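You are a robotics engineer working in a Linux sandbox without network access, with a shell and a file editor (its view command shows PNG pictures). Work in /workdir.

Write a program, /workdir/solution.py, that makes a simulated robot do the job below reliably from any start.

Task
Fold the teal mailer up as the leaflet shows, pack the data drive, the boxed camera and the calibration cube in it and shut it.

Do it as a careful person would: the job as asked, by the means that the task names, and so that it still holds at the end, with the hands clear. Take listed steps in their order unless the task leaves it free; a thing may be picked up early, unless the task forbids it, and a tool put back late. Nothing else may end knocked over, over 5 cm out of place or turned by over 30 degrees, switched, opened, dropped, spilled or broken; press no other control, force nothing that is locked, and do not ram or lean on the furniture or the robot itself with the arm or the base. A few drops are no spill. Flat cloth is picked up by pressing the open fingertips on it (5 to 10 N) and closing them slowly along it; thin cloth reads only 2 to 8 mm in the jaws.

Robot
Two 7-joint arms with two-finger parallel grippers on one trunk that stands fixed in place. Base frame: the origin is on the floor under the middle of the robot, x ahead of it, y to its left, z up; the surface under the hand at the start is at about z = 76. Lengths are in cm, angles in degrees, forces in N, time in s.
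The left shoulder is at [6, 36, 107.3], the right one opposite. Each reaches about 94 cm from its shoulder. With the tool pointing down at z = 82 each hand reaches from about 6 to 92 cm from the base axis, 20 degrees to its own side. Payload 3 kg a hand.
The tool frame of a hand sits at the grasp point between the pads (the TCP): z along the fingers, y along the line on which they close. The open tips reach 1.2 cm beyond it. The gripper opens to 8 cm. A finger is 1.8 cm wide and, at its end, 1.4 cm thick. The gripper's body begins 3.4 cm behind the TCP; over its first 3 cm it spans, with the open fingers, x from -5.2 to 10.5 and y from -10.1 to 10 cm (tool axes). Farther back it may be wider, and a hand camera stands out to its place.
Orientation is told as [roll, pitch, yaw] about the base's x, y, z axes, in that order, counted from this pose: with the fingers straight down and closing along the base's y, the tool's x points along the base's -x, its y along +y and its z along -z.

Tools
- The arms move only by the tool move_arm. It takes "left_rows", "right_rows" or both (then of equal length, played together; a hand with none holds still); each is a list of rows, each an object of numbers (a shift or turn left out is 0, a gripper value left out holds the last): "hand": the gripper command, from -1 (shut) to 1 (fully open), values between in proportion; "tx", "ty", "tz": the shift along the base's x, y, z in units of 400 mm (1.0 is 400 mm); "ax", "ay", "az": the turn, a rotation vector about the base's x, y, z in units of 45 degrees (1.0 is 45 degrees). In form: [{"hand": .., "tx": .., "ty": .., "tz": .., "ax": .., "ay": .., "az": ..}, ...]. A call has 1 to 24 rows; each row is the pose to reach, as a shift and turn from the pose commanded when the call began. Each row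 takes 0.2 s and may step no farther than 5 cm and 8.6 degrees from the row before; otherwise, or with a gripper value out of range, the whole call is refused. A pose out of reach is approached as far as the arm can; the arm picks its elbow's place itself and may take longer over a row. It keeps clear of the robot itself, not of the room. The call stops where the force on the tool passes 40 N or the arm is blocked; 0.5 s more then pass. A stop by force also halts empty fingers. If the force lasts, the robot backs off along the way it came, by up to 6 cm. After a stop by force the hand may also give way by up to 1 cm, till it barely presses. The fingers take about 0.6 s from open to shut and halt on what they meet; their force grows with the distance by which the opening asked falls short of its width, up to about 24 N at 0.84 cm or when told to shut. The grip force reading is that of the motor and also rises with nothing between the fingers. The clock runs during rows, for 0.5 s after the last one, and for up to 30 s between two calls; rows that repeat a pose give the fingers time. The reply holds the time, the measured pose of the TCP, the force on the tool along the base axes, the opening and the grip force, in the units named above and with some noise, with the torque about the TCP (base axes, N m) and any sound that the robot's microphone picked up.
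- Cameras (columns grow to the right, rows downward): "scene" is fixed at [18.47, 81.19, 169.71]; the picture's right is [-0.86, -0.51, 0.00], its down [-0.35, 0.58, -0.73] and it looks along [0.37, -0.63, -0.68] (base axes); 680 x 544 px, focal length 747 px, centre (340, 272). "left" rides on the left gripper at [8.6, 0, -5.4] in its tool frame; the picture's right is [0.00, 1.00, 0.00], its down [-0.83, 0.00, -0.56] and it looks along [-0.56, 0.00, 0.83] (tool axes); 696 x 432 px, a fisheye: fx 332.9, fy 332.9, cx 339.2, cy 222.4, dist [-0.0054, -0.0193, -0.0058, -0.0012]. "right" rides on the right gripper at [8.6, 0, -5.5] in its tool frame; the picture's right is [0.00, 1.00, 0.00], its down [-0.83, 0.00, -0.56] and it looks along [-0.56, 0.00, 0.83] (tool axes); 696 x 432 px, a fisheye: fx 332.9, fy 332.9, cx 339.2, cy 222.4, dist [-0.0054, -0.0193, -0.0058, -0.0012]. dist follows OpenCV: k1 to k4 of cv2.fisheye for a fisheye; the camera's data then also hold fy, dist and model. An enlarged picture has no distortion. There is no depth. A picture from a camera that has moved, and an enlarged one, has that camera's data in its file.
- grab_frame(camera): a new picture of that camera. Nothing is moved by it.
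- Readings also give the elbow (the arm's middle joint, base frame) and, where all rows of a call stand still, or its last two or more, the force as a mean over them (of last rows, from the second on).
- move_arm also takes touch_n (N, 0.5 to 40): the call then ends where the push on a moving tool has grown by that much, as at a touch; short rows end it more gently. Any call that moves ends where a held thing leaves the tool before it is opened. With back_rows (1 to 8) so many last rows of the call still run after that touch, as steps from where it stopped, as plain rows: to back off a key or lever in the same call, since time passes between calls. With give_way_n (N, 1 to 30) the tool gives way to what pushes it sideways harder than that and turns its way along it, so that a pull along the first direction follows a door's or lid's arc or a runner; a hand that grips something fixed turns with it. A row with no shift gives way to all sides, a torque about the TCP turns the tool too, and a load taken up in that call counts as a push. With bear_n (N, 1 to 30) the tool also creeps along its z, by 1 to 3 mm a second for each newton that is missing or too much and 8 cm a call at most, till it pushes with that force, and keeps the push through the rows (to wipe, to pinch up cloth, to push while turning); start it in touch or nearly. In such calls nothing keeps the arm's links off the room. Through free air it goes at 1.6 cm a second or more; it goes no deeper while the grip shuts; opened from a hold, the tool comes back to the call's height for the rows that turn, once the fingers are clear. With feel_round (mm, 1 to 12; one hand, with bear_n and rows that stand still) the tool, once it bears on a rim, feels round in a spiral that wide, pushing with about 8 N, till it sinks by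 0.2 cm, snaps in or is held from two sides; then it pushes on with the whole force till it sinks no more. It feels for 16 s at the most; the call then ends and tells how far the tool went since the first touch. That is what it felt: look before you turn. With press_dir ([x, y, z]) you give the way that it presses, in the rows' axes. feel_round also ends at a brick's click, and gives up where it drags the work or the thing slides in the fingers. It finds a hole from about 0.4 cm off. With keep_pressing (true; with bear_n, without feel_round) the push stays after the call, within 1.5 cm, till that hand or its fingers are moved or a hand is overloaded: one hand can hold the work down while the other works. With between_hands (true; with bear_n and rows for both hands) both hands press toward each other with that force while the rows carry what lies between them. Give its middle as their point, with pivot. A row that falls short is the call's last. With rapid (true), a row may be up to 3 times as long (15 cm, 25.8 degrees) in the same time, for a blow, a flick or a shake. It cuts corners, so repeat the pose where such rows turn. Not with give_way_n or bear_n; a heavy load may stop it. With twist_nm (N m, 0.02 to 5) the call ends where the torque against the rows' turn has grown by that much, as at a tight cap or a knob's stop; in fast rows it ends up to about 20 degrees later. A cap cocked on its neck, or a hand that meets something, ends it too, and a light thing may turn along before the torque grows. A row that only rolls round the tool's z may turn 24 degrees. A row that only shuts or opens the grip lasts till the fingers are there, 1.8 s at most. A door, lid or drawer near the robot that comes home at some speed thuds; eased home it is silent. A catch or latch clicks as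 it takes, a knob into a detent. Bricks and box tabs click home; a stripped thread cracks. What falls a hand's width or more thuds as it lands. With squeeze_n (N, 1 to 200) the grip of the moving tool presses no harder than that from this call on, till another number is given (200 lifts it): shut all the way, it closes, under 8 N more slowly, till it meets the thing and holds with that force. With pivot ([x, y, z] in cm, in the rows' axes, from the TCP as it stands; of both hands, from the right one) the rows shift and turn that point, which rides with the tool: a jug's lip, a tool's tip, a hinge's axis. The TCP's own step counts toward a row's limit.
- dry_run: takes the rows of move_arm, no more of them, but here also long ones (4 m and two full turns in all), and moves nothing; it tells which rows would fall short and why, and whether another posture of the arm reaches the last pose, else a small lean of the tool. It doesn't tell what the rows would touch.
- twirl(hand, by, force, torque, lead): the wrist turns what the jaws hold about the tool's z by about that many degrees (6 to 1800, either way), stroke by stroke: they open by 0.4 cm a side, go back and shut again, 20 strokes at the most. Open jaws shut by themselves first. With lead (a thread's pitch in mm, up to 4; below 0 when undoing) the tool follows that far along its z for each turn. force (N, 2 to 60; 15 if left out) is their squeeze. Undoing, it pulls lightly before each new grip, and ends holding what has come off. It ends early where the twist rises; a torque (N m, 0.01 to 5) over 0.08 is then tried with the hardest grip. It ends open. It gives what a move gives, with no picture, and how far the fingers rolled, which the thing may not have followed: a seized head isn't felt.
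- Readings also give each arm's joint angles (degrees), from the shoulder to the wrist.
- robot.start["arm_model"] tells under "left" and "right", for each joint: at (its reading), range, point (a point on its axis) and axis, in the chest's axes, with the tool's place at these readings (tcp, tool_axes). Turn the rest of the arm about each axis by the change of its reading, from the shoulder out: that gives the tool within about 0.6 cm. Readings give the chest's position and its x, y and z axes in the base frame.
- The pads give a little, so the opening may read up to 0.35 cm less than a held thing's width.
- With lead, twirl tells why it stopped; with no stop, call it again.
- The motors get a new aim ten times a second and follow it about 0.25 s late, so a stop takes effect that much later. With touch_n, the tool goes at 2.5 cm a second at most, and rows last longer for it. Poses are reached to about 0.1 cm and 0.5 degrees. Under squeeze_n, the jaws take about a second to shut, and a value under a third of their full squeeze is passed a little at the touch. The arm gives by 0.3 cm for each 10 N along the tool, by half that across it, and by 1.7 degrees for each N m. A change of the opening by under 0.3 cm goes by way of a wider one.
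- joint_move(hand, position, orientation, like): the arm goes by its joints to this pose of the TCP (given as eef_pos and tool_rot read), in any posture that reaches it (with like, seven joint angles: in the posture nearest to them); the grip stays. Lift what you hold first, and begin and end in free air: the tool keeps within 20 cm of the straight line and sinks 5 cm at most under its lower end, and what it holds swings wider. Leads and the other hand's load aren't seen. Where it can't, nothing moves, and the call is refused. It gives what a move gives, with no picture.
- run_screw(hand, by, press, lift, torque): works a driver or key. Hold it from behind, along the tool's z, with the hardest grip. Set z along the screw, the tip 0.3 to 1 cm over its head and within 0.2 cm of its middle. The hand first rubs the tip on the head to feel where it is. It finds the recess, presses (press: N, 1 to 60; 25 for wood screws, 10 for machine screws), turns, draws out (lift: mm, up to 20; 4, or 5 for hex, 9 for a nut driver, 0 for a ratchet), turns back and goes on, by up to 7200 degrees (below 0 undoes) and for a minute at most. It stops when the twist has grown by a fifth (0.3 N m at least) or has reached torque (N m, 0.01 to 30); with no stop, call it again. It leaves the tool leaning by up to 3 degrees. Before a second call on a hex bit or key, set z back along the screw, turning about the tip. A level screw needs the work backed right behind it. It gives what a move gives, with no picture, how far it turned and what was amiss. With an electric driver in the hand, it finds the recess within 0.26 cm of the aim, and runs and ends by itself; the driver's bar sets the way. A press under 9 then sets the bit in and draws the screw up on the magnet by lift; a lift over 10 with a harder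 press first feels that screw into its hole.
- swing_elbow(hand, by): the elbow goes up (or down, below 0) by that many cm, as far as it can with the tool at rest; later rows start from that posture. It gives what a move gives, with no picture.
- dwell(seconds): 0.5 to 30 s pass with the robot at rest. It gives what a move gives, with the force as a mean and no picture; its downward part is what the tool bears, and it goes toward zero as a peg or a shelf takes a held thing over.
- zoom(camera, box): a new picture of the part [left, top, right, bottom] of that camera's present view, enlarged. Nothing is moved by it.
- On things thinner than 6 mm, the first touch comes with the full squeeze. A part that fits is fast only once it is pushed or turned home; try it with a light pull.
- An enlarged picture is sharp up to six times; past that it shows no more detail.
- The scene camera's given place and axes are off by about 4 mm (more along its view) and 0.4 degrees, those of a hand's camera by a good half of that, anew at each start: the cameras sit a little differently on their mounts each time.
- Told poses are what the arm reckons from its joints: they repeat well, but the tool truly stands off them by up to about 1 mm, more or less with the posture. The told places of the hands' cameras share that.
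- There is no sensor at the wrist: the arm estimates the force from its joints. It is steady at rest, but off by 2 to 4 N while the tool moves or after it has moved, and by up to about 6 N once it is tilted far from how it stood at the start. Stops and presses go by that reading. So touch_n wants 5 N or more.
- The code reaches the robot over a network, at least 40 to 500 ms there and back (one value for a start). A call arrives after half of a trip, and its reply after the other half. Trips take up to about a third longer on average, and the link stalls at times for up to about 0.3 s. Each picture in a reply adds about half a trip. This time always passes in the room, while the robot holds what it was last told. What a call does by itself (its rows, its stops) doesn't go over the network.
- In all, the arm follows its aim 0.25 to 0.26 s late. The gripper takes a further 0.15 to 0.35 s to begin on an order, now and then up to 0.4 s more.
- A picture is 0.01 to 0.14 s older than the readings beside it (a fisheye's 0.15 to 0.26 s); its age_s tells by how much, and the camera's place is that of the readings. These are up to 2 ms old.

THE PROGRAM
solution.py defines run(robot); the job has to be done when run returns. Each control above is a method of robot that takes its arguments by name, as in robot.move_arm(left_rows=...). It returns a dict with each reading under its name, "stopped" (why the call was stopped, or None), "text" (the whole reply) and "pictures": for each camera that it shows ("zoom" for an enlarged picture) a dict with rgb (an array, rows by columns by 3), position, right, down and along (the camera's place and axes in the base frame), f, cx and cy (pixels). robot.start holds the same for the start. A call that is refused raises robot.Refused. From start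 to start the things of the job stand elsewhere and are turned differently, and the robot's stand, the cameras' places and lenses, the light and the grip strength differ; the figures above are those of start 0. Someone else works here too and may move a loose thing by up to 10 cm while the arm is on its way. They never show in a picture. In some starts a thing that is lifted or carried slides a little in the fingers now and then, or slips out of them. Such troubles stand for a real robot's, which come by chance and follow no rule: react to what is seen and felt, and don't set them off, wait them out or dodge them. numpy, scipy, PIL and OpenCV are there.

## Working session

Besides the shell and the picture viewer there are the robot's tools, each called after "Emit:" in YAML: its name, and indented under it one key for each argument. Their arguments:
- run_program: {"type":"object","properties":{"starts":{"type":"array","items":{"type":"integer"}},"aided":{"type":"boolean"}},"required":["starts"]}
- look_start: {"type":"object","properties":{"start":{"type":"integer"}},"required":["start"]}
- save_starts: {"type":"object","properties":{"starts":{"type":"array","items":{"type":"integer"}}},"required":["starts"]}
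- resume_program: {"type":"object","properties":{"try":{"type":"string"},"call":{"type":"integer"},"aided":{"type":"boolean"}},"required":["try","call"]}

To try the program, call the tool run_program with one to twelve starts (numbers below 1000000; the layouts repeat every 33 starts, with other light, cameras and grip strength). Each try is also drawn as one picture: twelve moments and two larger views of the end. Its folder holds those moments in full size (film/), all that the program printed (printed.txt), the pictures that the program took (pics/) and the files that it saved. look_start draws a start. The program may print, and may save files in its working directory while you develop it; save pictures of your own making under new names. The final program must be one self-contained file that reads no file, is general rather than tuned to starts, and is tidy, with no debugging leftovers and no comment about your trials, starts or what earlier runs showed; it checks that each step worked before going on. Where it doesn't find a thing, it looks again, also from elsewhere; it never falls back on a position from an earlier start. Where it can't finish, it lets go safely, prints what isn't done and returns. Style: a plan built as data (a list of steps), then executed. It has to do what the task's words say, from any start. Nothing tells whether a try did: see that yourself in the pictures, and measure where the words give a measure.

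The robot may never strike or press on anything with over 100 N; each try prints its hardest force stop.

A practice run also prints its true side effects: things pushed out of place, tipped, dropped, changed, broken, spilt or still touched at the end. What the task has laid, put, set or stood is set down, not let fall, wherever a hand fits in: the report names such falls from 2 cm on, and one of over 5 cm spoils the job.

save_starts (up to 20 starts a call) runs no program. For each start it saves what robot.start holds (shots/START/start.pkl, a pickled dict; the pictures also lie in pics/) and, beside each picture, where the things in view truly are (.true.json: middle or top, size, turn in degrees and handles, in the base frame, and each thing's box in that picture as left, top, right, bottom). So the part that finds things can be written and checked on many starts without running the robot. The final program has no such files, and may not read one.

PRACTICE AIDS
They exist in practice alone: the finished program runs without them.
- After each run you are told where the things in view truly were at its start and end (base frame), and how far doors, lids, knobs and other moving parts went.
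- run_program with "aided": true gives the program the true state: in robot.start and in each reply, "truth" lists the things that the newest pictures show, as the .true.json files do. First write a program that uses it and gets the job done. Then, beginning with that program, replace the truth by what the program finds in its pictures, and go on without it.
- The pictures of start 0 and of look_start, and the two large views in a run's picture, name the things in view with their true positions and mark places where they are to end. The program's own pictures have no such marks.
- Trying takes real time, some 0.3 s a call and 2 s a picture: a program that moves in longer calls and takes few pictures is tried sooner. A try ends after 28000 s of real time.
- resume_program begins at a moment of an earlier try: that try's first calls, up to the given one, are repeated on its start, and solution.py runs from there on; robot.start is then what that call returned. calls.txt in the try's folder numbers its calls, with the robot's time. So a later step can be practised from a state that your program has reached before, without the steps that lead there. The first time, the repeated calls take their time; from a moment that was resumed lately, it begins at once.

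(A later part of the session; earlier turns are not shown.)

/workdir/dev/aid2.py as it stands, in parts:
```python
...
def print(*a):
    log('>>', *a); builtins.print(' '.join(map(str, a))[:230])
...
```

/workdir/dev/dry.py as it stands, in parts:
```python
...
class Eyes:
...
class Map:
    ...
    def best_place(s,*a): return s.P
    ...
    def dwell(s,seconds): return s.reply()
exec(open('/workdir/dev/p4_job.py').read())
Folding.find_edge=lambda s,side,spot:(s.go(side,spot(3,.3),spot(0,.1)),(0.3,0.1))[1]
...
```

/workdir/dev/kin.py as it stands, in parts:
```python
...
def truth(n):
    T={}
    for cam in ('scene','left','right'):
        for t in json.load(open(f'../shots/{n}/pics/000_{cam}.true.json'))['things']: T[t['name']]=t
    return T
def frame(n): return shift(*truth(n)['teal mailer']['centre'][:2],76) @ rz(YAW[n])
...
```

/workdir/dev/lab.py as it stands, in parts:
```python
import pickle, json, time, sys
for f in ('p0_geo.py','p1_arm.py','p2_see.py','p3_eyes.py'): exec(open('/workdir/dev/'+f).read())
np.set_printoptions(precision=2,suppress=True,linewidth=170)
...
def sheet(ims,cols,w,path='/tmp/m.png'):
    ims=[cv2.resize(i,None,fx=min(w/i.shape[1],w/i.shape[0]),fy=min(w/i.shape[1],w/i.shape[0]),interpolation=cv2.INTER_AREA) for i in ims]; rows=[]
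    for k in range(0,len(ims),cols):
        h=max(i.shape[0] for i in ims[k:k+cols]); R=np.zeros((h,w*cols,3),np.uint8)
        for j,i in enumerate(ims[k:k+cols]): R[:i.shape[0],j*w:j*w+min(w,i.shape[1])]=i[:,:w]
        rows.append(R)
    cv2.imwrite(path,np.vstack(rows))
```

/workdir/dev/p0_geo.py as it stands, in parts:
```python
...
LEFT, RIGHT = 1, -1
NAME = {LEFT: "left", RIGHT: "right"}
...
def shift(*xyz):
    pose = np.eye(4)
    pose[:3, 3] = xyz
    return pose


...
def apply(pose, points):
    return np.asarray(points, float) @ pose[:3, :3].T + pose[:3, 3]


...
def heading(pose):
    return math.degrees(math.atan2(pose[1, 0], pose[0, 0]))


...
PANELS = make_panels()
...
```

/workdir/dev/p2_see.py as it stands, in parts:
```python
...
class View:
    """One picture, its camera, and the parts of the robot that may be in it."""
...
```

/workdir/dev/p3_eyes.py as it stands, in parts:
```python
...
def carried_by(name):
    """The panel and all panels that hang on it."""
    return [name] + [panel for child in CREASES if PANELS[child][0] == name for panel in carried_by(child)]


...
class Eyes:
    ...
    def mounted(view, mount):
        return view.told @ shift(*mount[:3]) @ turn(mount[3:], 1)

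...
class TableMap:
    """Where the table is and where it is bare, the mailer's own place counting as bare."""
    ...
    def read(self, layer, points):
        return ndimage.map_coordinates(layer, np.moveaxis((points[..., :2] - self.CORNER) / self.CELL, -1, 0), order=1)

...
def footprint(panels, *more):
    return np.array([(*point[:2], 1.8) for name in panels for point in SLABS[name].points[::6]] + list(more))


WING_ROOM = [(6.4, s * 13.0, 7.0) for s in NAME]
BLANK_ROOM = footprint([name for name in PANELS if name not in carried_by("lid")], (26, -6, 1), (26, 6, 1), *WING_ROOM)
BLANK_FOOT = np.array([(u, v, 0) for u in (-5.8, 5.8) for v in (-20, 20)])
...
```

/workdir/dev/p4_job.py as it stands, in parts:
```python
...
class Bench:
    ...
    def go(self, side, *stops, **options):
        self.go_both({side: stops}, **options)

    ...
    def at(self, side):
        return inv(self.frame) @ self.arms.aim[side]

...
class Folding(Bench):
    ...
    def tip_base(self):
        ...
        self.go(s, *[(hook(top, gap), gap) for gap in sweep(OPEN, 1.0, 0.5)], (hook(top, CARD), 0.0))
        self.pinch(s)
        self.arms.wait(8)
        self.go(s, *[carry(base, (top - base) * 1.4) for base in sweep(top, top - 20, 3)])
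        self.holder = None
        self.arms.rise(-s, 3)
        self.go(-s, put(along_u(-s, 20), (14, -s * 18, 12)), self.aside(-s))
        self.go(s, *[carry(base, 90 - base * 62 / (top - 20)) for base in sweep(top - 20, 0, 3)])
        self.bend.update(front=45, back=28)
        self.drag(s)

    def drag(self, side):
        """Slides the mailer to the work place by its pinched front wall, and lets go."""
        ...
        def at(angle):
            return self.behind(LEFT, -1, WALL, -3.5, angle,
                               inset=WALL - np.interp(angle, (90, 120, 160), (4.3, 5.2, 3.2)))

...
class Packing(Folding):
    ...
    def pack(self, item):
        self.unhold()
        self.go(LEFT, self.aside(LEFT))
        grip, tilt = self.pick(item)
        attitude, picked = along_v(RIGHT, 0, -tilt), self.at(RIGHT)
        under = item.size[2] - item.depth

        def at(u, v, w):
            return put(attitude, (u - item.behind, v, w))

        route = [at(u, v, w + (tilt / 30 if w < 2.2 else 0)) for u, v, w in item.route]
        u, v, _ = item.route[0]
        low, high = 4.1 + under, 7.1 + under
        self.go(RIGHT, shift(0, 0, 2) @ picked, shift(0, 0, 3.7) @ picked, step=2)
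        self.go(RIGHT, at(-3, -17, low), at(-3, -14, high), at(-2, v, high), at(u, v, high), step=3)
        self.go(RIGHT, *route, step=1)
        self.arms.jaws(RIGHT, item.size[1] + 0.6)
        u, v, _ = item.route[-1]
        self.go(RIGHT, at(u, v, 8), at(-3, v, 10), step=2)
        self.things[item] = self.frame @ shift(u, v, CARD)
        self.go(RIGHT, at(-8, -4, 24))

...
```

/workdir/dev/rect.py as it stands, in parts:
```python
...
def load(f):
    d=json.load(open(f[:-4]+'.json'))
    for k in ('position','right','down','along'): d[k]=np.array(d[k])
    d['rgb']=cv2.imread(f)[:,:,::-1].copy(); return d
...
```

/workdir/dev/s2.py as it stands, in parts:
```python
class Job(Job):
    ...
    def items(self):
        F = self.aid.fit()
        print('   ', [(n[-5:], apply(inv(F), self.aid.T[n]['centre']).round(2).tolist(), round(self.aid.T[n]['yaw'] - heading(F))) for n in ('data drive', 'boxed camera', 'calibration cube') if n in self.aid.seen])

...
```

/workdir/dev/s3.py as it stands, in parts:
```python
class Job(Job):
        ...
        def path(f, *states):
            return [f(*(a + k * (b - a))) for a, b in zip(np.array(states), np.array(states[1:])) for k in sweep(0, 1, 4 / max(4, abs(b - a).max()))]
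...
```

```bash
cd /workdir/runs; sed -n '/===== stand the back/,$p' 061_start6/log.txt | cut -c1-200 | head -22; echo; sed -n '/===== pack the data/,$p' 061_start1/log.txt | sed 's/| F.*| d/| d/' | cut -c1-200
```

```text
===== stand the back wall up
#69 146s back_wall L[22.2 -0.8 14 ] F[-1 2 0] g7.99 q6:70 R[ 0.1 -18.4  1.6] F[-1 2 20] g7.99 q6:21 | F?85 B=29 | d-0.07,0.01,0.2
#70 147s back_wall L[22.2 -0.8 8 ] F[-1 3 1] g7.99 q6:65 R[ 0.2 -18.4  1.7] F[-0 -1 4] g7.99 q6:21 | F?85 B=26 | d-0.04,-0.01,0.0 STOP stopped in row 4 (left hand): the force on the tool passed its li
>> stand the back wall up: stopped in row 4 (left hand): the force on the tool passed its limit at 40 N (the readings are from after the stop); the commanded pose is now the measured one
#71 148s let_go L[22.2 -0.8 8 ] F[-1 3 1] g7.99 q6:65 | F?85 B=26 | d-0.04,-0.01,0.0
#72 150s let_go L[22.2 0.1 14.8] F[-2 2 0] g7.99 q6:70 | F?85 B?26 | d0.05,0.01,-0.4
#73 151s let_go L[22.2 0.2 30 ] F[-1 3 1] g7.99 q6:86 | F=85 B=26 | d-0.07,-0.03,0.2
#74 152s let_go R[ 0.1 -18.4  1.7] F[0 -0 3] g7.99 q6:21 | F=85 B=26 | d-0.07,-0.03,0.2
#75 154s let_go R[ 0.2 -19.3  8.5] F[0 0 1] g7.99 q6:27 | F=85 B=26 | d-0.07,-0.03,0.2
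#76 156s let_go R[ 0.2 -19.4 30 ] F[1 -0 -0] g7.99 q6:55 | F?85 B=26 | d-0.04,-0.02,0.1
#77 158s look L[3 11.5 37.8] F[-2 3 1] g7.99 q6:75 R[ 3 -11.5 37.8] F[0 -0 1] g7.99 q6:68 | F=85 B?26 | d-0.05,-0.02,0.2
#80 160s press joint R[ 3 -11.5 37.8] F[0 0 1] g7.99 q6:68 | F=85 B?26 | d0.00,0.00,0.0
#81 162s press R[-0.1 -20.3 14.5] F[0 -0 2] g7.99 q6:35 | F=85 B=26 | d-0.02,-0.00,-0.0
#82 163s press R[-0 -20.3 14.5] F[-0 1 2] g7.99 q6:35 | F=85 B=26 | d-0.02,-0.00,-0.0
#84 165s press R[-0.1 -18.3  2.5] F[-0 0 0] g7.99 q6:24 | F=85 B=26 | d-0.02,-0.00,-0.0
#85 167s press R[ 0 -18.3  1.7] F[-0 1 2] g7.99 q6:23 | F=85 B=26 | d-0.02,-0.00,-0.0 STOP stopped in row 5 (right hand): the force on the tool changed by as much as was asked; the commanded pose now 
#86 168s press R[ 0 -18.3  1.6] F[-4 -0 20] g7.97 q6:23 | F=85 B=26 | d-0.02,-0.00,-0.0
#87 171s back_wall L[22.5 -0.8 13.1] F[1 1 2] g7.99 q6:69 R[ 0 -18.3  1.6] F[-3 0 20] g7.99 q6:23 | F?85 B=26 | d0.00,0.01,-0.1
#88 172s back_wall L[22.6 -0.8 8.3] F[-1 1 1] g7.99 q6:65 R[ 0 -18.3  1.7] F[-1 -0 3] g7.99 q6:23 | F?85 B=26 | d0.00,0.01,-0.1 STOP stopped in row 4 (left hand): the force on the tool passed its limi
>> stand the back wall up: stopped in row 4 (left hand): the force on the tool passed its limit at 40 N (the readings are from after the stop); the commanded pose is now the measured one
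#89 173s let_go L[22.5 -0.9 8.3] F[-0 1 1] g7.99 q6:65 | F?85 B=26 | d0.00,0.01,-0.1
#90 175s let_go L[22.5 0.2 15.1] F[-3 1 -1] g7.99 q6:70 | F=85 B?26 | d0.05,0.00,-0.2

===== pack the data drive
#200 422s pack L[-1.9 27.2 23.3] F[1 -1 -1] g7.96 q6:75 | d0.05,0.07,0.5
#201 425s find R[ 6.4 -44.9 30.6] F[1 -0 -1] g7.99 q6:80 | d0.05,0.07,0.5
#203 427s pick R[11.4 -31.4 25.5] F[0 -3 -0] g7.99 q6:73 | d0.00,-0.00,-0.0
#204 429s pick R[11.5 -31.4 11.5] F[3 1 0] g7.99 q6:61 | d-0.00,0.05,0.2
#206 430s pick R[11.5 -31.5  5.6] F[1 -0 -2] g6.08 q6:57 | d0.00,-0.00,-0.0
#207 432s pick R[11.5 -31.4  2.5] F[-1 -0 0] g6.08 q6:54 | d0.00,-0.00,-0.0 inhand[-0.59 0.02 1.15] t0
#208 434s pick R[11.5 -31.4  2.5] F[0 0 0] g4.43 q6:54 | d0.00,-0.00,-0.0 inhand[-0.59 0.02 1.16] t0
#209 434s pack R[11.5 -31.4  6.2] F[0 -2 -3] g4.43 q6:57 | d-0.00,0.05,0.2 inhand[-0.51 0  1.15] t0
#210 439s pack R[-0.1 -3  9.2] F[-1 -0 -4] g4.43 q6:66 | d0.05,0.01,-0.1 inhand[-0.53 0.06 1.15] t0
#211 441s pack R[-0.1 -3  3.1] F[-0 0 -2] g4.43 q6:62 | d0.02,0.03,0.1 inhand[-0.55 0.02 1.11] t0
#212 442s pack R[-0.1 -3  3.1] F[-1 -0 -1] g5.11 q6:62 | d0.02,0.03,0.1 inhand[-0.52 0.04 1.92] t0
#213 445s pack R[-3.7 -3 11.3] F[1 0 -2] g5.11 q6:67 | d0.05,0.01,-0.1
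#214 446s pack R[-8.6 -4.1 25.3] F[1 1 -1] g5.11 q6:76 | d0.04,0.01,-0.0
#215 450s look L[3.1 11.5 37.9] F[2 -3 -2] g7.96 q6:82 R[ 3 -11.6 37.9] F[-2 -0 -0] g7.99 q6:90 | d0.00,-0.00,-0.0
---- True at [49.2 21.1] -2.0 err 0.00,-0.00,-0.0 true F?88 B?86 Lfe?90 Lbe=90 Lo?90 Lt=86 Li=94 Rfe?90 Rbe=90 Ro=90 Rt=83 Ri=96 || est F=88 B=86 Lfe=90 Lbe=90 Lo=90 Lt=86 Li=94 Rfe=90 Rbe=90 Ro=90 Rt
===== pack the boxed camera
#218 452s pack L[-1.9 27.2 23.2] F[2 -2 -0] g7.96 q6:75 | d0.05,0.07,0.5
#219 456s find R[ 6.3 -45  30.7] F[0 0 -2] g7.99 q6:85 | d0.04,0.03,0.2
#221 458s pick R[11.7 -24  26.2] F[1 -2 -1] g7.99 q6:80 | d0.00,-0.00,-0.0
#222 460s pick R[11.7 -24  12.2] F[1 2 -0] g7.99 q6:68 | d0.00,-0.00,-0.0
#224 461s pick R[11.7 -24  6.3] F[1 -2 1] g5.18 q6:64 | d0.06,0.02,-0.2
#225 463s pick R[11.7 -24  3.2] F[1 -2 0] g5.18 q6:62 | d0.06,0.02,-0.2 inhand[-0.83 0.05 1.47] t0
#226 465s pick R[11.7 -24  3.2] F[1 -2 0] g3.53 q6:62 | d0.06,0.02,-0.2 inhand[-0.83 0.05 1.45] t0
#227 466s pack R[11.7 -24  6.9] F[1 -2 -4] g3.53 q6:65 | d0.06,0.02,-0.2 inhand[-0.76 0.03 1.5 ] t0
#228 470s pack R[-0.8 2.3 9.8] F[1 2 -3] g3.53 q6:73 | d-10.86,12.69,-18.5 inhand[-0.86 0.04 1.4 ] t0
#229 473s pack R[-0.5 2.6 8 ] F[-1 0 4] g3.53 q6:73 | d-10.67,12.82,-17.4 inhand[-0.77 -0.01 1.43] t5 STOP stopped in row 7 (right hand): the force on the tool passed its limit at 46 N (the readings a
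>> pack the boxed camera: stopped in row 7 (right hand): the force on the tool passed its limit at 46 N (the readings are from after the stop); the commanded pose is now the measured one
#230 473s let_go L[-2 27.2 23.2] F[2 -2 -0] g7.96 q6:75 | d-10.67,12.82,-17.4
#231 475s let_go L[-1.9 28.4 30.2] F[2 -2 -2] g7.96 q6:83 | d-10.67,12.82,-17.4
#232 476s let_go L[-1.9 28.4 30.1] F[2 -2 -2] g7.96 q6:83 | d-10.67,12.82,-17.4
#233 477s let_go R[-0.6 2.6 8.1] F[-1 -1 -1] g5.04 q6:73 | d-10.67,12.82,-17.4
#234 479s let_go R[-0  2.3 14.8] F[0 -3 -2] g5.04 q6:78 | d-10.67,12.82,-17.4
#235 480s let_go R[0  2.3 29.9] F[-1 1 -1] g5.04 q6:92 | d-10.68,12.84,-17.6
#236 484s look L[3 11.5 37.8] F[3 -1 -1] g7.96 q6:82 R[ 3 -11.6 37.7] F[1 0 -1] g7.99 q6:91 | d-10.68,12.84,-17.6
#239 486s fetch R[18 -27.3 23 ] F[-0 -0 1] g7.99 q6:73 | d0.02,0.01,0.6
#240 487s fetch joint L[13.5 2.9 37.9] F[4 -1 -1] g7.96 q6:88 | d0.02,0.01,0.6
#241 492s fetch L[-6.1 4.5 13.3] F[3 0 -1] g3.96 q6:50 | d0.02,0.01,0.0
#242 492s fetch L[-6.1 4.6 13.3] F[3 -0 -1] g3.96 q6:51 | d0.02,0.01,0.0
#244 494s fetch L[-5.9 3.1 4.4] F[3 -0 -1] g3.96 q6:13 | d0.02,0.01,0.1
#245 496s fetch L[-5.9 3  4.4] F[2 -0 -1] g0.29 q6:13 | d-0.09,-0.03,0.1
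#246 497s fetch L[-5.8 3  4.5] F[4 0 0] g0.29 q6:14 | d-0.05,-0.10,0.2
#247 497s drag L[-5.8 3.1 4.7] F[3 -1 -1] g0.29 q6:16 | d-0.10,0.07,0.6 tilt1
#248 502s drag L[-5.8 3  4.8] F[1 -1 -2] g0.29 q6:11 R[-0.2 -27.2 23 ] F[1 -1 -1] g7.99 q6:77 | d-0.20,-0.11,-0.0 tilt1
#249 502s drag L[-5.8 3.1 4.5] F[1 -2 0] g0.29 q6:10 | d-0.10,-0.10,-0.0 tilt1
#250 504s drag L[-5.8 3.1 4.5] F[2 -1 -0] g3.96 q6:10 | d-0.05,-0.08,-0.1
#251 505s drag L[-5.8 3.1 6.5] F[2 -2 -1] g3.96 q6:14 | d-0.04,-0.08,-0.1
#252 506s drag L[-5.8 3.1 12.5] F[2 -1 -2] g3.96 q6:25 | d-0.04,-0.08,-0.1
#253 508s drag L[-2 27.2 23.1] F[2 -3 -2] g3.96 q6:56 | d-0.05,-0.05,-0.1
#254 510s look L[3 11.4 37.8] F[2 -2 -1] g7.96 q6:72 R[ 3 -11.5 37.7] F[-0 1 0] g7.99 q6:90 | d-0.10,-0.10,-0.0
---- False at [49.1 21. ] -2.0 err -0.00,0.00,-0.0 true F?89 B?86 Lfe?90 Lbe=90 Lo?90 Lt=86 Li=94 Rfe?90 Rbe=90 Ro=90 Rt=83 Ri=96 || est F=89 B=86 Lfe=90 Lbe=90 Lo=90 Lt=86 Li=94 Rfe=90 Rbe=90 Ro=90 R
>> Not done: pack the boxed camera; pack the calibration cube; fold the left wing in; fold the right wing in; bend the tuck; shut the lid with the tuck inside
```

View /workdir/runs/061_start6/film.png

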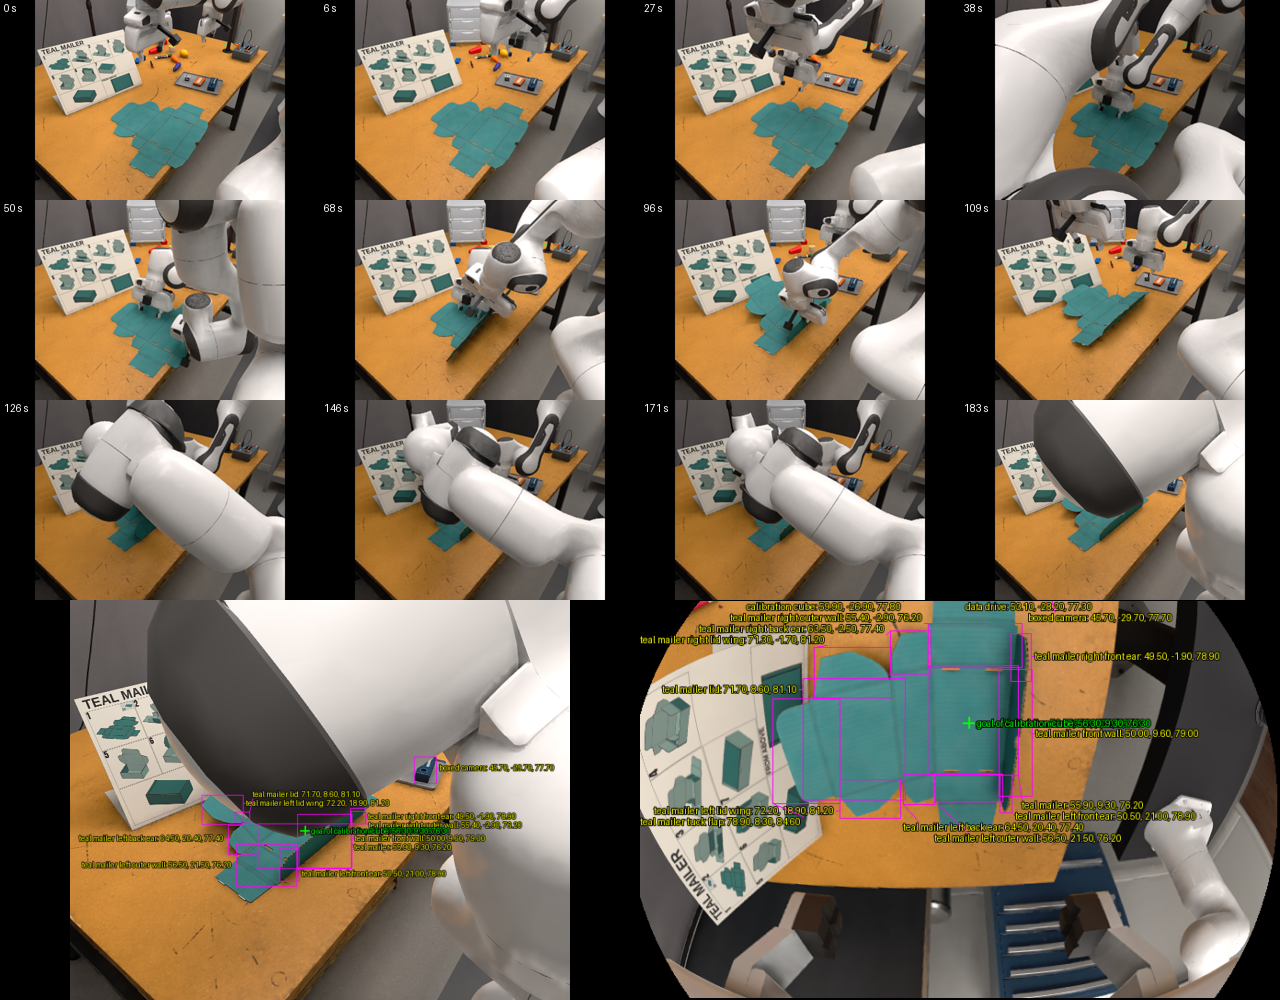

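```bash
cd /workdir/dev; cat kin.py | tail -22; python - <<'EOF'
import json,glob
from kin import frame,truth,heading
for n in range(20):
    T=truth(n); L=T.get('mailer leaflet'); F=frame(n)
    print(n,F[:2,3].round(0),round(heading(F)),None if L is None else (L['centre'],L['size'],L['yaw'],L.get('tilt')), [ (k[-7:],[round(x) for x in t['centre'][:2]]) for k,t in T.items() if k=='post tray'])
print(L)
names={}
for n in range(20):
    for k,t in truth(n).items():
        if 'teal' not in k: names.setdefault(k,[]).append((n,t.get('size'),t['centre'] if 'centre' in t else None))
for k,v in names.items(): print(k,len(v),v[0][1:], min(x[2][0] for x in v if x[2]))
EOF
```

```text
    top = T[:3,3] - 20.7*z
    for k in np.linspace(0,1,3): out.append((P[4] + k*(top-P[4]), 5.5))
    for d in (12,16,24,26): out.append((T[:3,3]-d*z, 4.8))
    return np.array([o[0] for o in out]), np.array([o[1] for o in out])
SGN = {1:-1, -1:-1}
def clear(ql, qr):
    a, ra = balls(1, ql); b, rb = balls(-1, qr)
    return (np.linalg.norm(a[:,None]-b[None], axis=2) - ra[:,None] - rb[None]).min()
def reach(side, pose):
    top = pose[:3,3] - 20.7*pose[:3,2]; d = top - vec(6,36*side,107.3); z = pose[:3,2]
    r = d - (d@z)*z; w = top - 8.8*r/np.linalg.norm(r)
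    return 71.8 - np.linalg.norm(w - vec(6,36*side,107.3))
YAW=[-15.41,-30.71,4.87,-23.28,1.01,-30.18,4.56,-24.89,-5.11,4.74,-7.3,3.88,4.12,9.5,-38.35,1.33,-7.63,18.09,0.29,-30.47]
def truth(n):
    T={}
    for cam in ('scene','left','right'):
        for t in json.load(open(f'../shots/{n}/pics/000_{cam}.true.json'))['things']: T[t['name']]=t
    return T
def frame(n): return shift(*truth(n)['teal mailer']['centre'][:2],76) @ rz(YAW[n])
def pair(F, poses):
    q = {s: ik(s, F @ p) for s, p in poses.items()}
    return clear(q[1][0], q[-1][0]), min(reach(s, F@p) for s,p in poses.items()), max(v[1] for v in q.values())
0 [55.  1.] -15 None [('st tray', [55, -36])]
1 [46. 27.] -31 None [('st tray', [60, -11])]
2 [60. 11.] 5 None [('st tray', [62, -25])]
3 [59. 30.] -23 None [('st tray', [61, -17])]
4 [56. 30.] 1 None [('st tray', [58, -11])]
5 [55. 12.] -30 None [('st tray', [58, -29])]
6 [43. 12.] 5 None [('st tray', [53, -28])]
7 [62. 13.] -25 None [('st tray', [64, -25])]
8 [54. 16.] -5 None [('st tray', [59, -22])]
9 [64. 15.] 5 None []
10 [57. 10.] -7 None [('st tray', [64, -25])]
11 [58. 20.] 4 None []
12 [66. 30.] 4 None [('st tray', [77, -3])]
13 [59. 15.] 10 None []
14 [59. 15.] -38 None []
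15 [49. 12.] 1 None [('st tray', [53, -29])]
16 [60.  7.] -8 None [('st tray', [62, -28])]
17 [59.  5.] 18 None [('st tray', [61, -30])]
18 [56. 12.] 0 None [('st tray', [64, -21])]
19 [52.  9.] -30 None [('st tray', [53, -32])]
None
data drive 20 ([8.0, 4.5, 1.8], [54.7, -36.3, 77.3]) 53.1
boxed camera 20 ([10.0, 3.6, 2.6], [57.4, -29.3, 77.7]) 45.7
calibration cube 20 ([2.8, 2.8, 2.8], [52.2, -42.8, 77.8]) 52.2
post tray 16 ([15.0, 24.0, 1.2], [54.7, -36.3, 76.6]) 53.1
toy eggplant 5 ([9.1, 3.2, 3.1], [72.2, -19.7, 77.6]) 72.2
toy carrot 2 ([11.4, 4.0, 4.0], [78.6, -27.9, 78.0]) 78.6
toy lemon 2 ([7.0, 5.1, 5.1], [78.4, -37.8, 78.5]) 78.4
small screwdriver 1 ([11.2, 1.3, 1.5], [88.6, -15.3, 76.7]) 88.6
```

```bash
cd /workdir/dev; python - <<'EOF'
import cv2,numpy as np
ims=[]
for n in range(20):
    im=cv2.resize(cv2.imread(f'../shots/{n}/pics/000_scene.png'),(340,272),interpolation=cv2.INTER_AREA); cv2.putText(im,str(n),(5,20),0,.7,(0,255,255),2); ims.append(im)
cv2.imwrite('/tmp/m.png',np.vstack([np.hstack(ims[i:i+5]) for i in range(0,20,5)]))
import pickle
for r in ('061_start15','061_start6','061_start1','060_start2'):
    D=pickle.load(open(f'../runs/{r}/data.pkl','rb'))
    print(r,[ (k,t) for k,t in D[-1]['things'].items() if 'leaf' in k], list(D[-1]['things']))
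EOF
grep -l leaflet ../shots/*/pics/*.true.json | head; grep -h -o "mailer leaflet middle[^;]*" -r ../runs/*/*.txt | sort | uniq -c | head
```

```text
061_start15 [('mailer leaflet', {'name': 'mailer leaflet', 'centre': [88.1, 8.5, 89.3], 'size': [42.0, 19.3, 26.5], 'yaw': -81.0, 'tilt': 0, 'foot_top_z': [76.0, 102.5]})] ['teal mailer', 'data drive', 'boxed camera', 'calibration cube', 'post tray', 'toy eggplant', 'mailer leaflet', 'toy carrot', 'toy lemon']
061_start6 [('mailer leaflet', {'name': 'mailer leaflet', 'centre': [91.8, 9.7, 89.3], 'size': [42.0, 19.3, 26.5], 'yaw': -103.0, 'tilt': 0, 'foot_top_z': [76.0, 102.5]})] ['teal mailer', 'data drive', 'boxed camera', 'calibration cube', 'post tray', 'toy eggplant', 'toy carrot', 'toy lemon', 'mailer leaflet']
061_start1 [] ['teal mailer', 'data drive', 'boxed camera', 'calibration cube', 'toy eggplant', 'post tray', 'toy carrot', 'toy lemon', 'small screwdriver']
060_start2 [('mailer leaflet', {'name': 'mailer leaflet', 'centre': [98.6, 10.0, 89.3], 'size': [42.0, 19.3, 26.5], 'yaw': -85.0, 'tilt': 0, 'foot_top_z': [76.0, 102.5]})] ['teal mailer', 'data drive', 'boxed camera', 'calibration cube', 'post tray', 'toy eggplant', 'mailer leaflet']
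```

View /tmp/m.png

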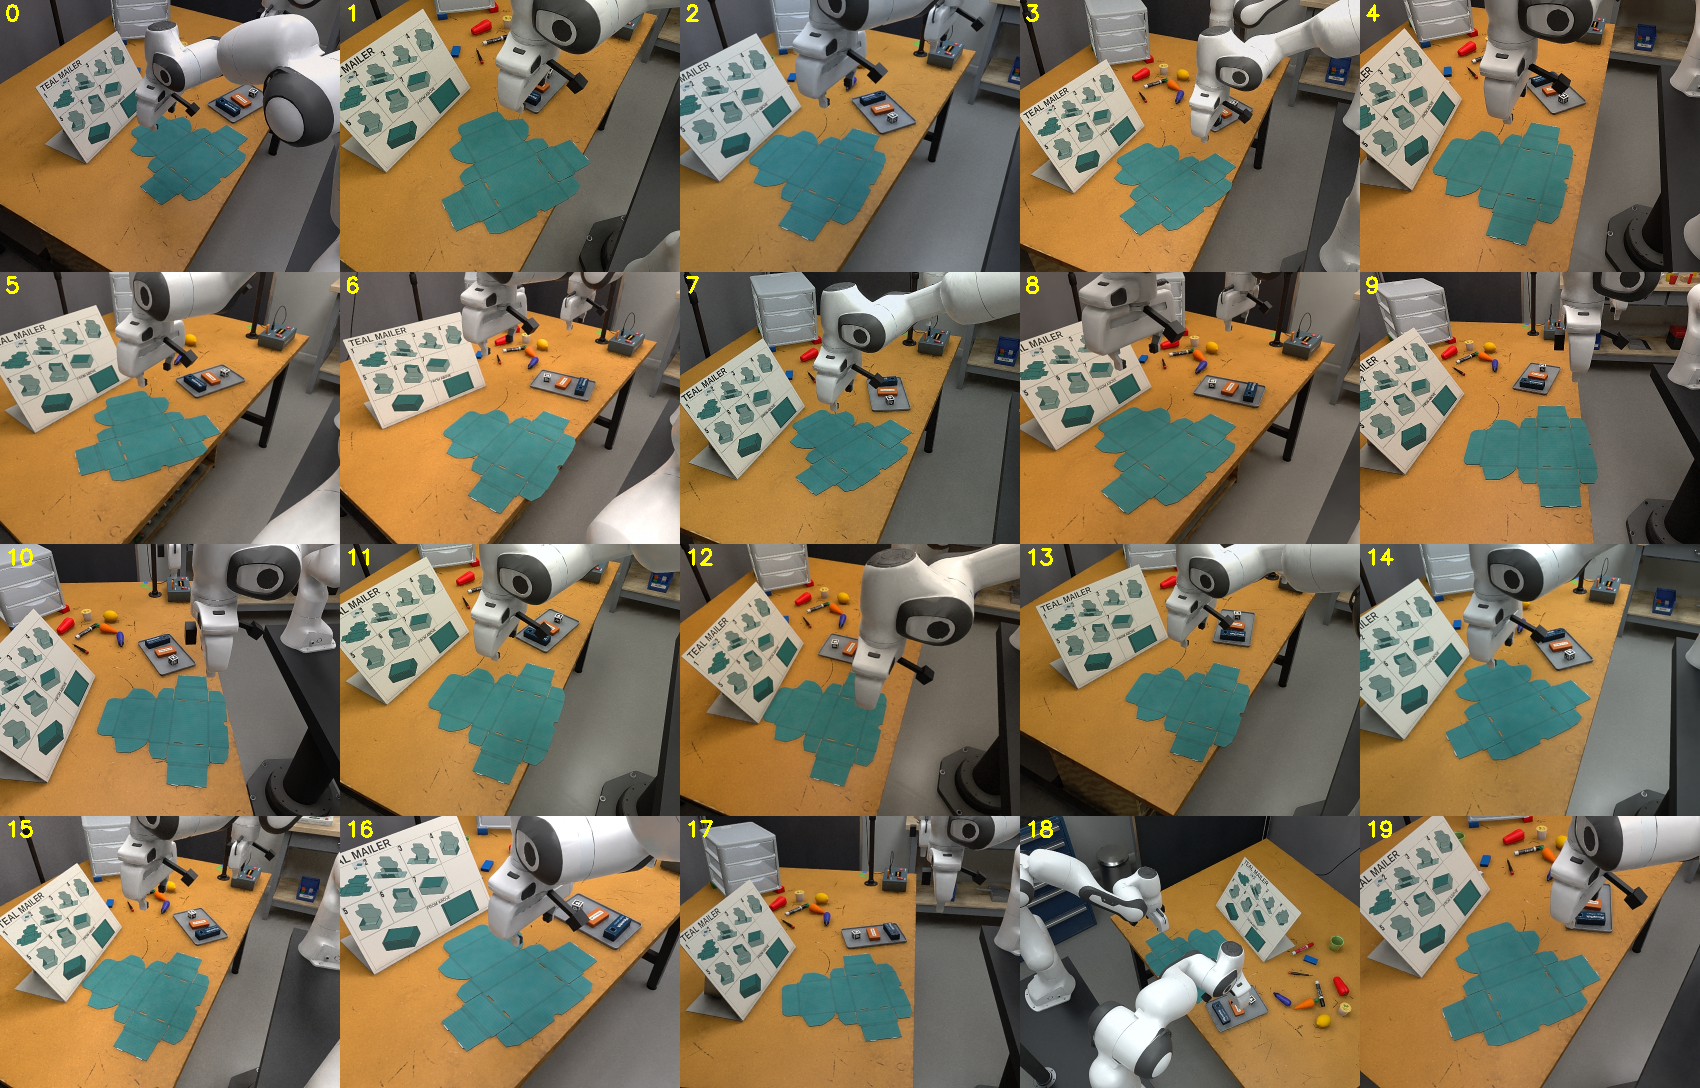

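```bash
cd /workdir/dev; cat >> lab.py <<'EOF'
import glob,os
def load(run,lazy=False):
    run=run if '/' in run else glob.glob('/workdir/runs/'+run+'*')[0]
    D=pickle.load(open(run+'/data.pkl','rb')); P=[p for p in sorted(glob.glob(run+'/pics/*.png')) if not os.path.basename(p).startswith('000')]
    assert len(P)==len(D),(len(P),len(D))
    final={r['side']:r['mount'] for r in D if r['side']}
    for r,p in zip(D,P): r['path']=p; r['final']=final.get(r['side'])
    return D
def view_of(r):
    v=View({**r['camera'],'rgb':cv2.imread(r['path'])[:,:,::-1].copy()},r['balls'],r['side'])
    if r['side']: v.pose=Eyes.mounted(v,r['final'])
    return v
def mapim(M,frames=(),pts=None):
    im=np.dstack([np.clip(M.room*25,0,255),np.clip(M.inward*60,0,120),(M.room==0)*200]).astype(np.uint8); im=cv2.resize(im,None,fx=2,fy=2)
    for F,col in frames:
        for _,_,_,o in PANELS.values():
            c=(apply(F,[(*p,0) for p in o])[:,:2]-M.CORNER)/M.CELL*2; cv2.polylines(im,[c[:,::-1].astype(np.int32)],True,col,1)
    return im[::-1,::-1].copy()
EOF
cat > /tmp/a.py <<'EOF'
exec(open('/workdir/dev/lab.py').read())
ims=[]
for run in ('061_start6','061_start15','061_start1','060_start2'):
    D=load(run); V=[view_of(r) for r in D[3:7]]; F=D[6]['frame']; M=TableMap(V,F); P=M.best_place(F,BLANK_ROOM,BLANK_FOOT)
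    print(run,P[:2,3],heading(P)); ims.append(mapim(M,[(F,(255,255,255)),(P,(0,255,255))]))
sheet(ims,2,580)
EOF
python /tmp/a.py
```

```text
061_start6 [53.  9.] 0.0
061_start15 [48.92 12.03] 1.2755262888219407
061_start1 [47. 21.] 0.0
060_start2 [53. 11.] 0.0
```

View /tmp/m.png

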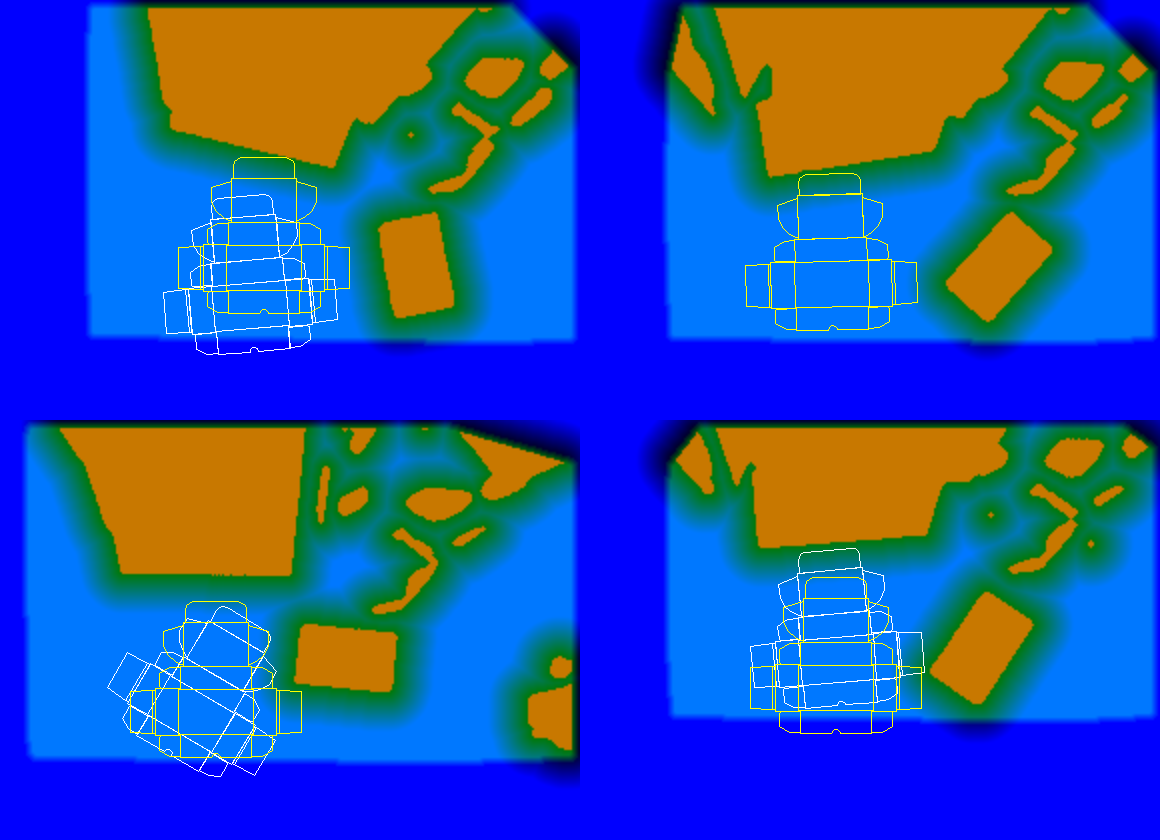

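```bash
cd /workdir/dev; python - <<'EOF'
p=open('p4_job.py').read()
p=p.replace('''        self.bend.update(front=45, back=28)
        self.drag(s)''','''        self.bend.update(front=48, back=29)
        self.frame = self.frame @ shift(2, 0, 0)        # the wall lags in the grip, so the base has slid
        self.drag(s)''')
p=p.replace('''        self.go(RIGHT, at(-3, -17, low), at(-3, -14, high), at(-2, v, high), at(u, v, high), step=3)''','''        wide = min(-25.5, picked[1, 3])
        self.go(RIGHT, shift(0, wide - picked[1, 3], 3.7) @ picked, at(-3, wide, low), at(-3, -17, low),
                at(-3, -14, high), at(-2, v, high), at(u, v, high), step=3)''')
open('p4_job.py','w').write(p)
p=open('p3_eyes.py').read()
p=p.replace('''BLANK_ROOM = footprint([name for name in PANELS if name not in carried_by("lid")], (26, -6, 1), (26, 6, 1), *WING_ROOM)''','''LID_ROOM = [(u, s * v, room) for u, v, room in ((25.5, 3, 4.0), (25, 6, 2.0)) for s in NAME]
BLANK_ROOM = footprint([name for name in PANELS if name not in carried_by("lid")], *LID_ROOM, *WING_ROOM)''')
open('p3_eyes.py','w').write(p)
EOF
cat > /tmp/a.py <<'EOF'
exec(open('/workdir/dev/lab.py').read())
D=load('061_start15'); ims=[]
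for i,r in enumerate(D):
    print(i,r['n'],r['side'],r['by'],r['step'][:28],r.get('creases'))
    if i>6 and r['by'][0] in('look','<listcomp>') or r['by'][1] in('look','<listcomp>') and i>6:
        im=cv2.imread(r['path'])[:330,130:570].copy(); cv2.putText(im,str(i),(5,20),0,.7,(0,255,255),2); ims.append(im)
sheet(ims[:20],5,340); print(len(ims))
EOF
python /tmp/a.py
```

```text
0 1 1 ['carry_out', 'survey'] find the blank None
1 2 -1 ['carry_out', 'survey'] find the blank None
2 3 None ['carry_out', 'survey'] find the blank None
3 6 1 ['carry_out', 'survey'] find the blank None
4 10 -1 ['carry_out', 'survey'] find the blank None
5 13 1 ['carry_out', 'survey'] find the blank None
6 14 -1 ['carry_out', 'survey'] find the blank None
7 17 -1 ['press', 'glance'] break the creases of the fro None
8 52 1 ['carry_out', 'look'] break the creases of the fro ('front', 'back')
9 53 -1 ['carry_out', 'look'] break the creases of the fro ('front', 'back')
10 57 -1 ['press', 'glance'] stand the front wall up None
11 67 1 ['carry_out', 'look'] stand the front wall up ('front',)
12 76 1 ['carry_out', 'look'] stand the back wall up ('back',)
13 81 1 ['hold', 'look'] fold the right back ear in ()
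14 82 -1 ['hold', 'look'] fold the right back ear in ()
15 85 1 ['press', 'glance'] fold the right back ear in None
16 96 -1 ['carry_out', 'look'] fold the right back ear in ('back', ('back ear', -1))
17 104 -1 ['carry_out', 'look'] fold the right front ear in ('front', ('front ear', -1))
18 109 1 ['hold', 'look'] fold the left back ear in ()
19 110 -1 ['hold', 'look'] fold the left back ear in ()
20 113 -1 ['press', 'glance'] fold the left back ear in None
21 124 1 ['carry_out', 'look'] fold the left back ear in ('back', ('back ear', 1))
22 131 1 ['carry_out', 'look'] fold the left front ear in ('front', ('front ear', 1))
23 134 1 ['carry_out', 'look'] bring the back wall upright ('back',)
24 139 1 ['side_wall', 'look'] fold the left side wall over ()
25 140 -1 ['side_wall', 'look'] fold the left side wall over ()
26 143 -1 ['side_wall', 'glance'] fold the left side wall over None
27 168 1 ['carry_out', 'look'] fold the left side wall over ('front',)
28 169 -1 ['carry_out', 'look'] fold the left side wall over ('front',)
29 172 1 ['side_wall', 'glance'] fold the right side wall ove None
30 197 1 ['carry_out', 'look'] fold the right side wall ove ('front',)
31 198 -1 ['carry_out', 'look'] fold the right side wall ove ('front',)
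32 201 -1 ['pick', 'find'] pack the data drive None
33 204 -1 ['pack', 'pick'] pack the data drive None
34 215 1 ['carry_out', 'look'] pack the data drive ()
35 216 -1 ['carry_out', 'look'] pack the data drive ()
36 219 -1 ['pick', 'find'] pack the boxed camera None
37 223 -1 ['pack', 'pick'] pack the boxed camera None
38 234 1 ['carry_out', 'look'] pack the boxed camera ()
39 235 -1 ['carry_out', 'look'] pack the boxed camera ()
40 238 -1 ['pick', 'find'] pack the calibration cube None
41 242 -1 ['pack', 'pick'] pack the calibration cube None
42 253 1 ['carry_out', 'look'] pack the calibration cube ()
43 254 -1 ['carry_out', 'look'] pack the calibration cube ()
44 258 -1 ['wing', 'glance'] fold the left wing in None
45 271 1 ['carry_out', 'look'] fold the left wing in (('wing', 1),)
46 272 -1 ['carry_out', 'look'] fold the left wing in (('wing', 1),)
47 277 1 ['wing', 'glance'] fold the right wing in None
48 290 1 ['carry_out', 'look'] fold the right wing in (('wing', -1),)
49 291 -1 ['carry_out', 'look'] fold the right wing in (('wing', -1),)
50 294 1 ['hold_box', 'glance'] bend the tuck None
51 308 -1 ['carry_out', 'look'] bend the tuck ('tuck',)
52 322 1 ['carry_out', 'look'] shut the lid with the tuck i ('lid', 'tuck')
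53 323 -1 ['carry_out', 'look'] shut the lid with the tuck i ('lid', 'tuck')
32
```

View /tmp/m.png

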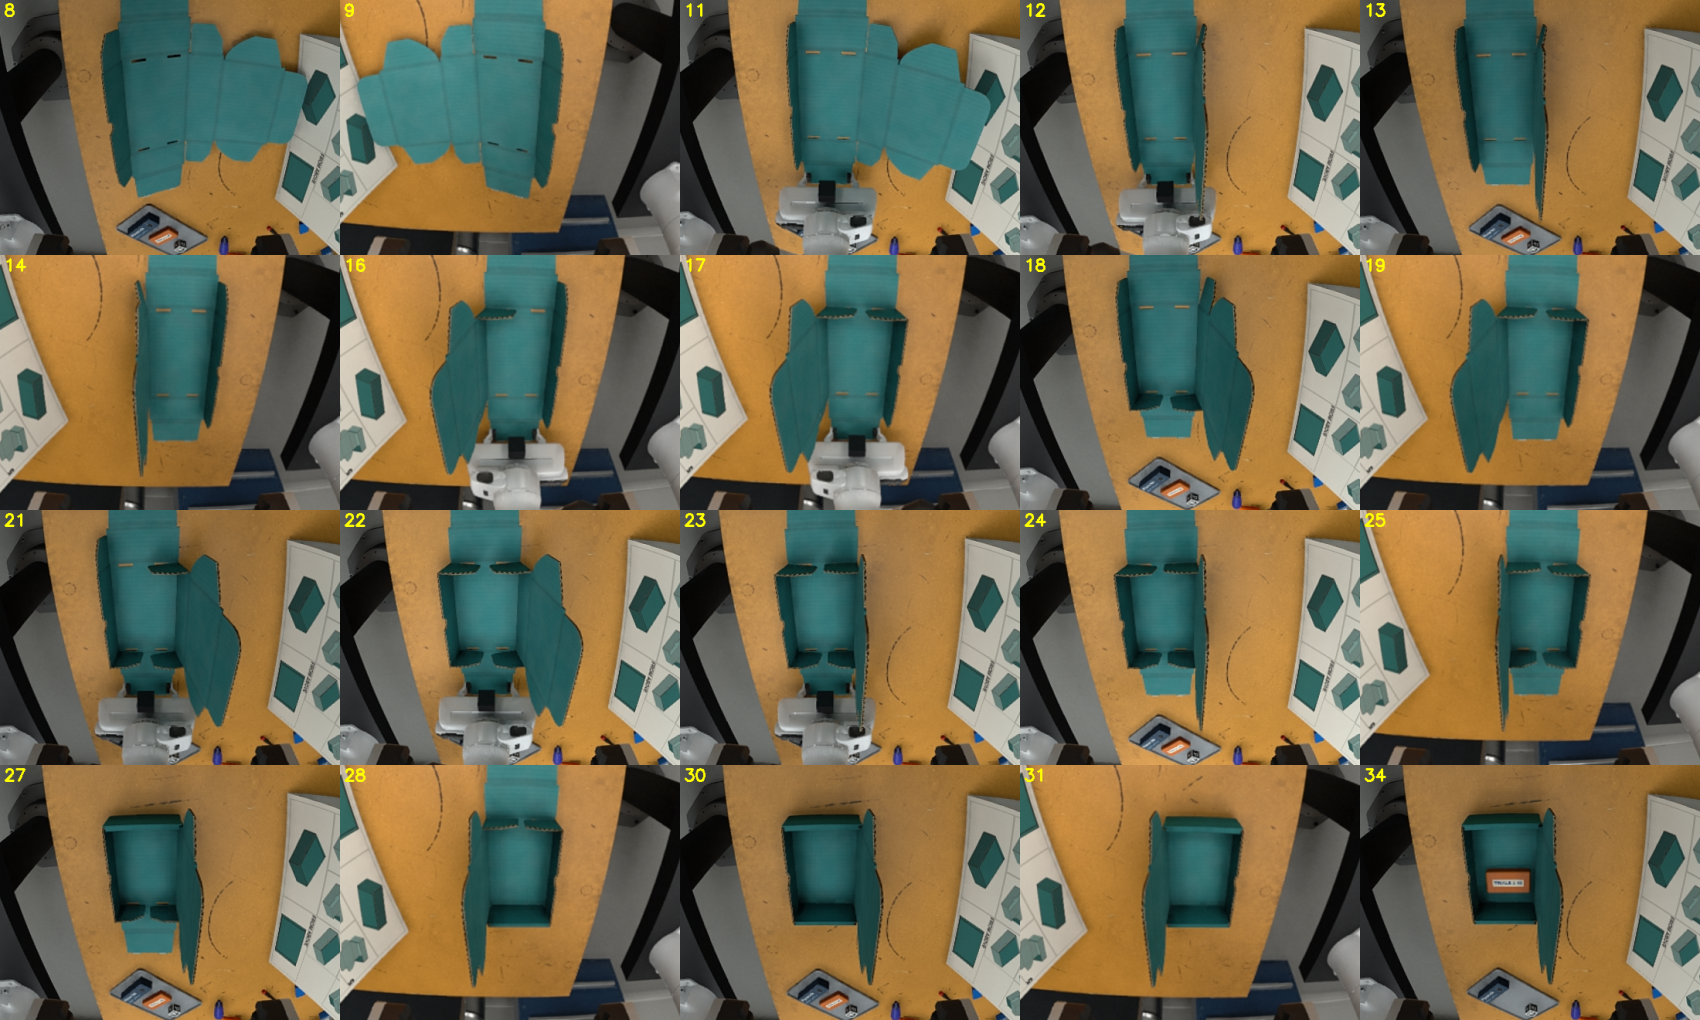

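```bash
cd /workdir/dev; cat > /tmp/a.py <<'EOF'
exec(open('/workdir/dev/lab.py').read())
D=load('061_start15'); ims=[]
for i in (42,43,45,46,48,49,51,52):
    im=cv2.imread(D[i]['path'])[:330,170:530].copy(); cv2.putText(im,str(i),(5,20),0,.7,(0,255,255),2); ims.append(im)
for i in (7,10,26,29,44,47,50,32,33,37,41,40):
    im=cv2.imread(D[i]['path']).copy(); cv2.putText(im,str(i),(5,40),0,1.4,(0,255,255),2); ims.append(im)
sheet(ims,4,430); print(len(ims))
EOF
python /tmp/a.py
```

```text
20
```

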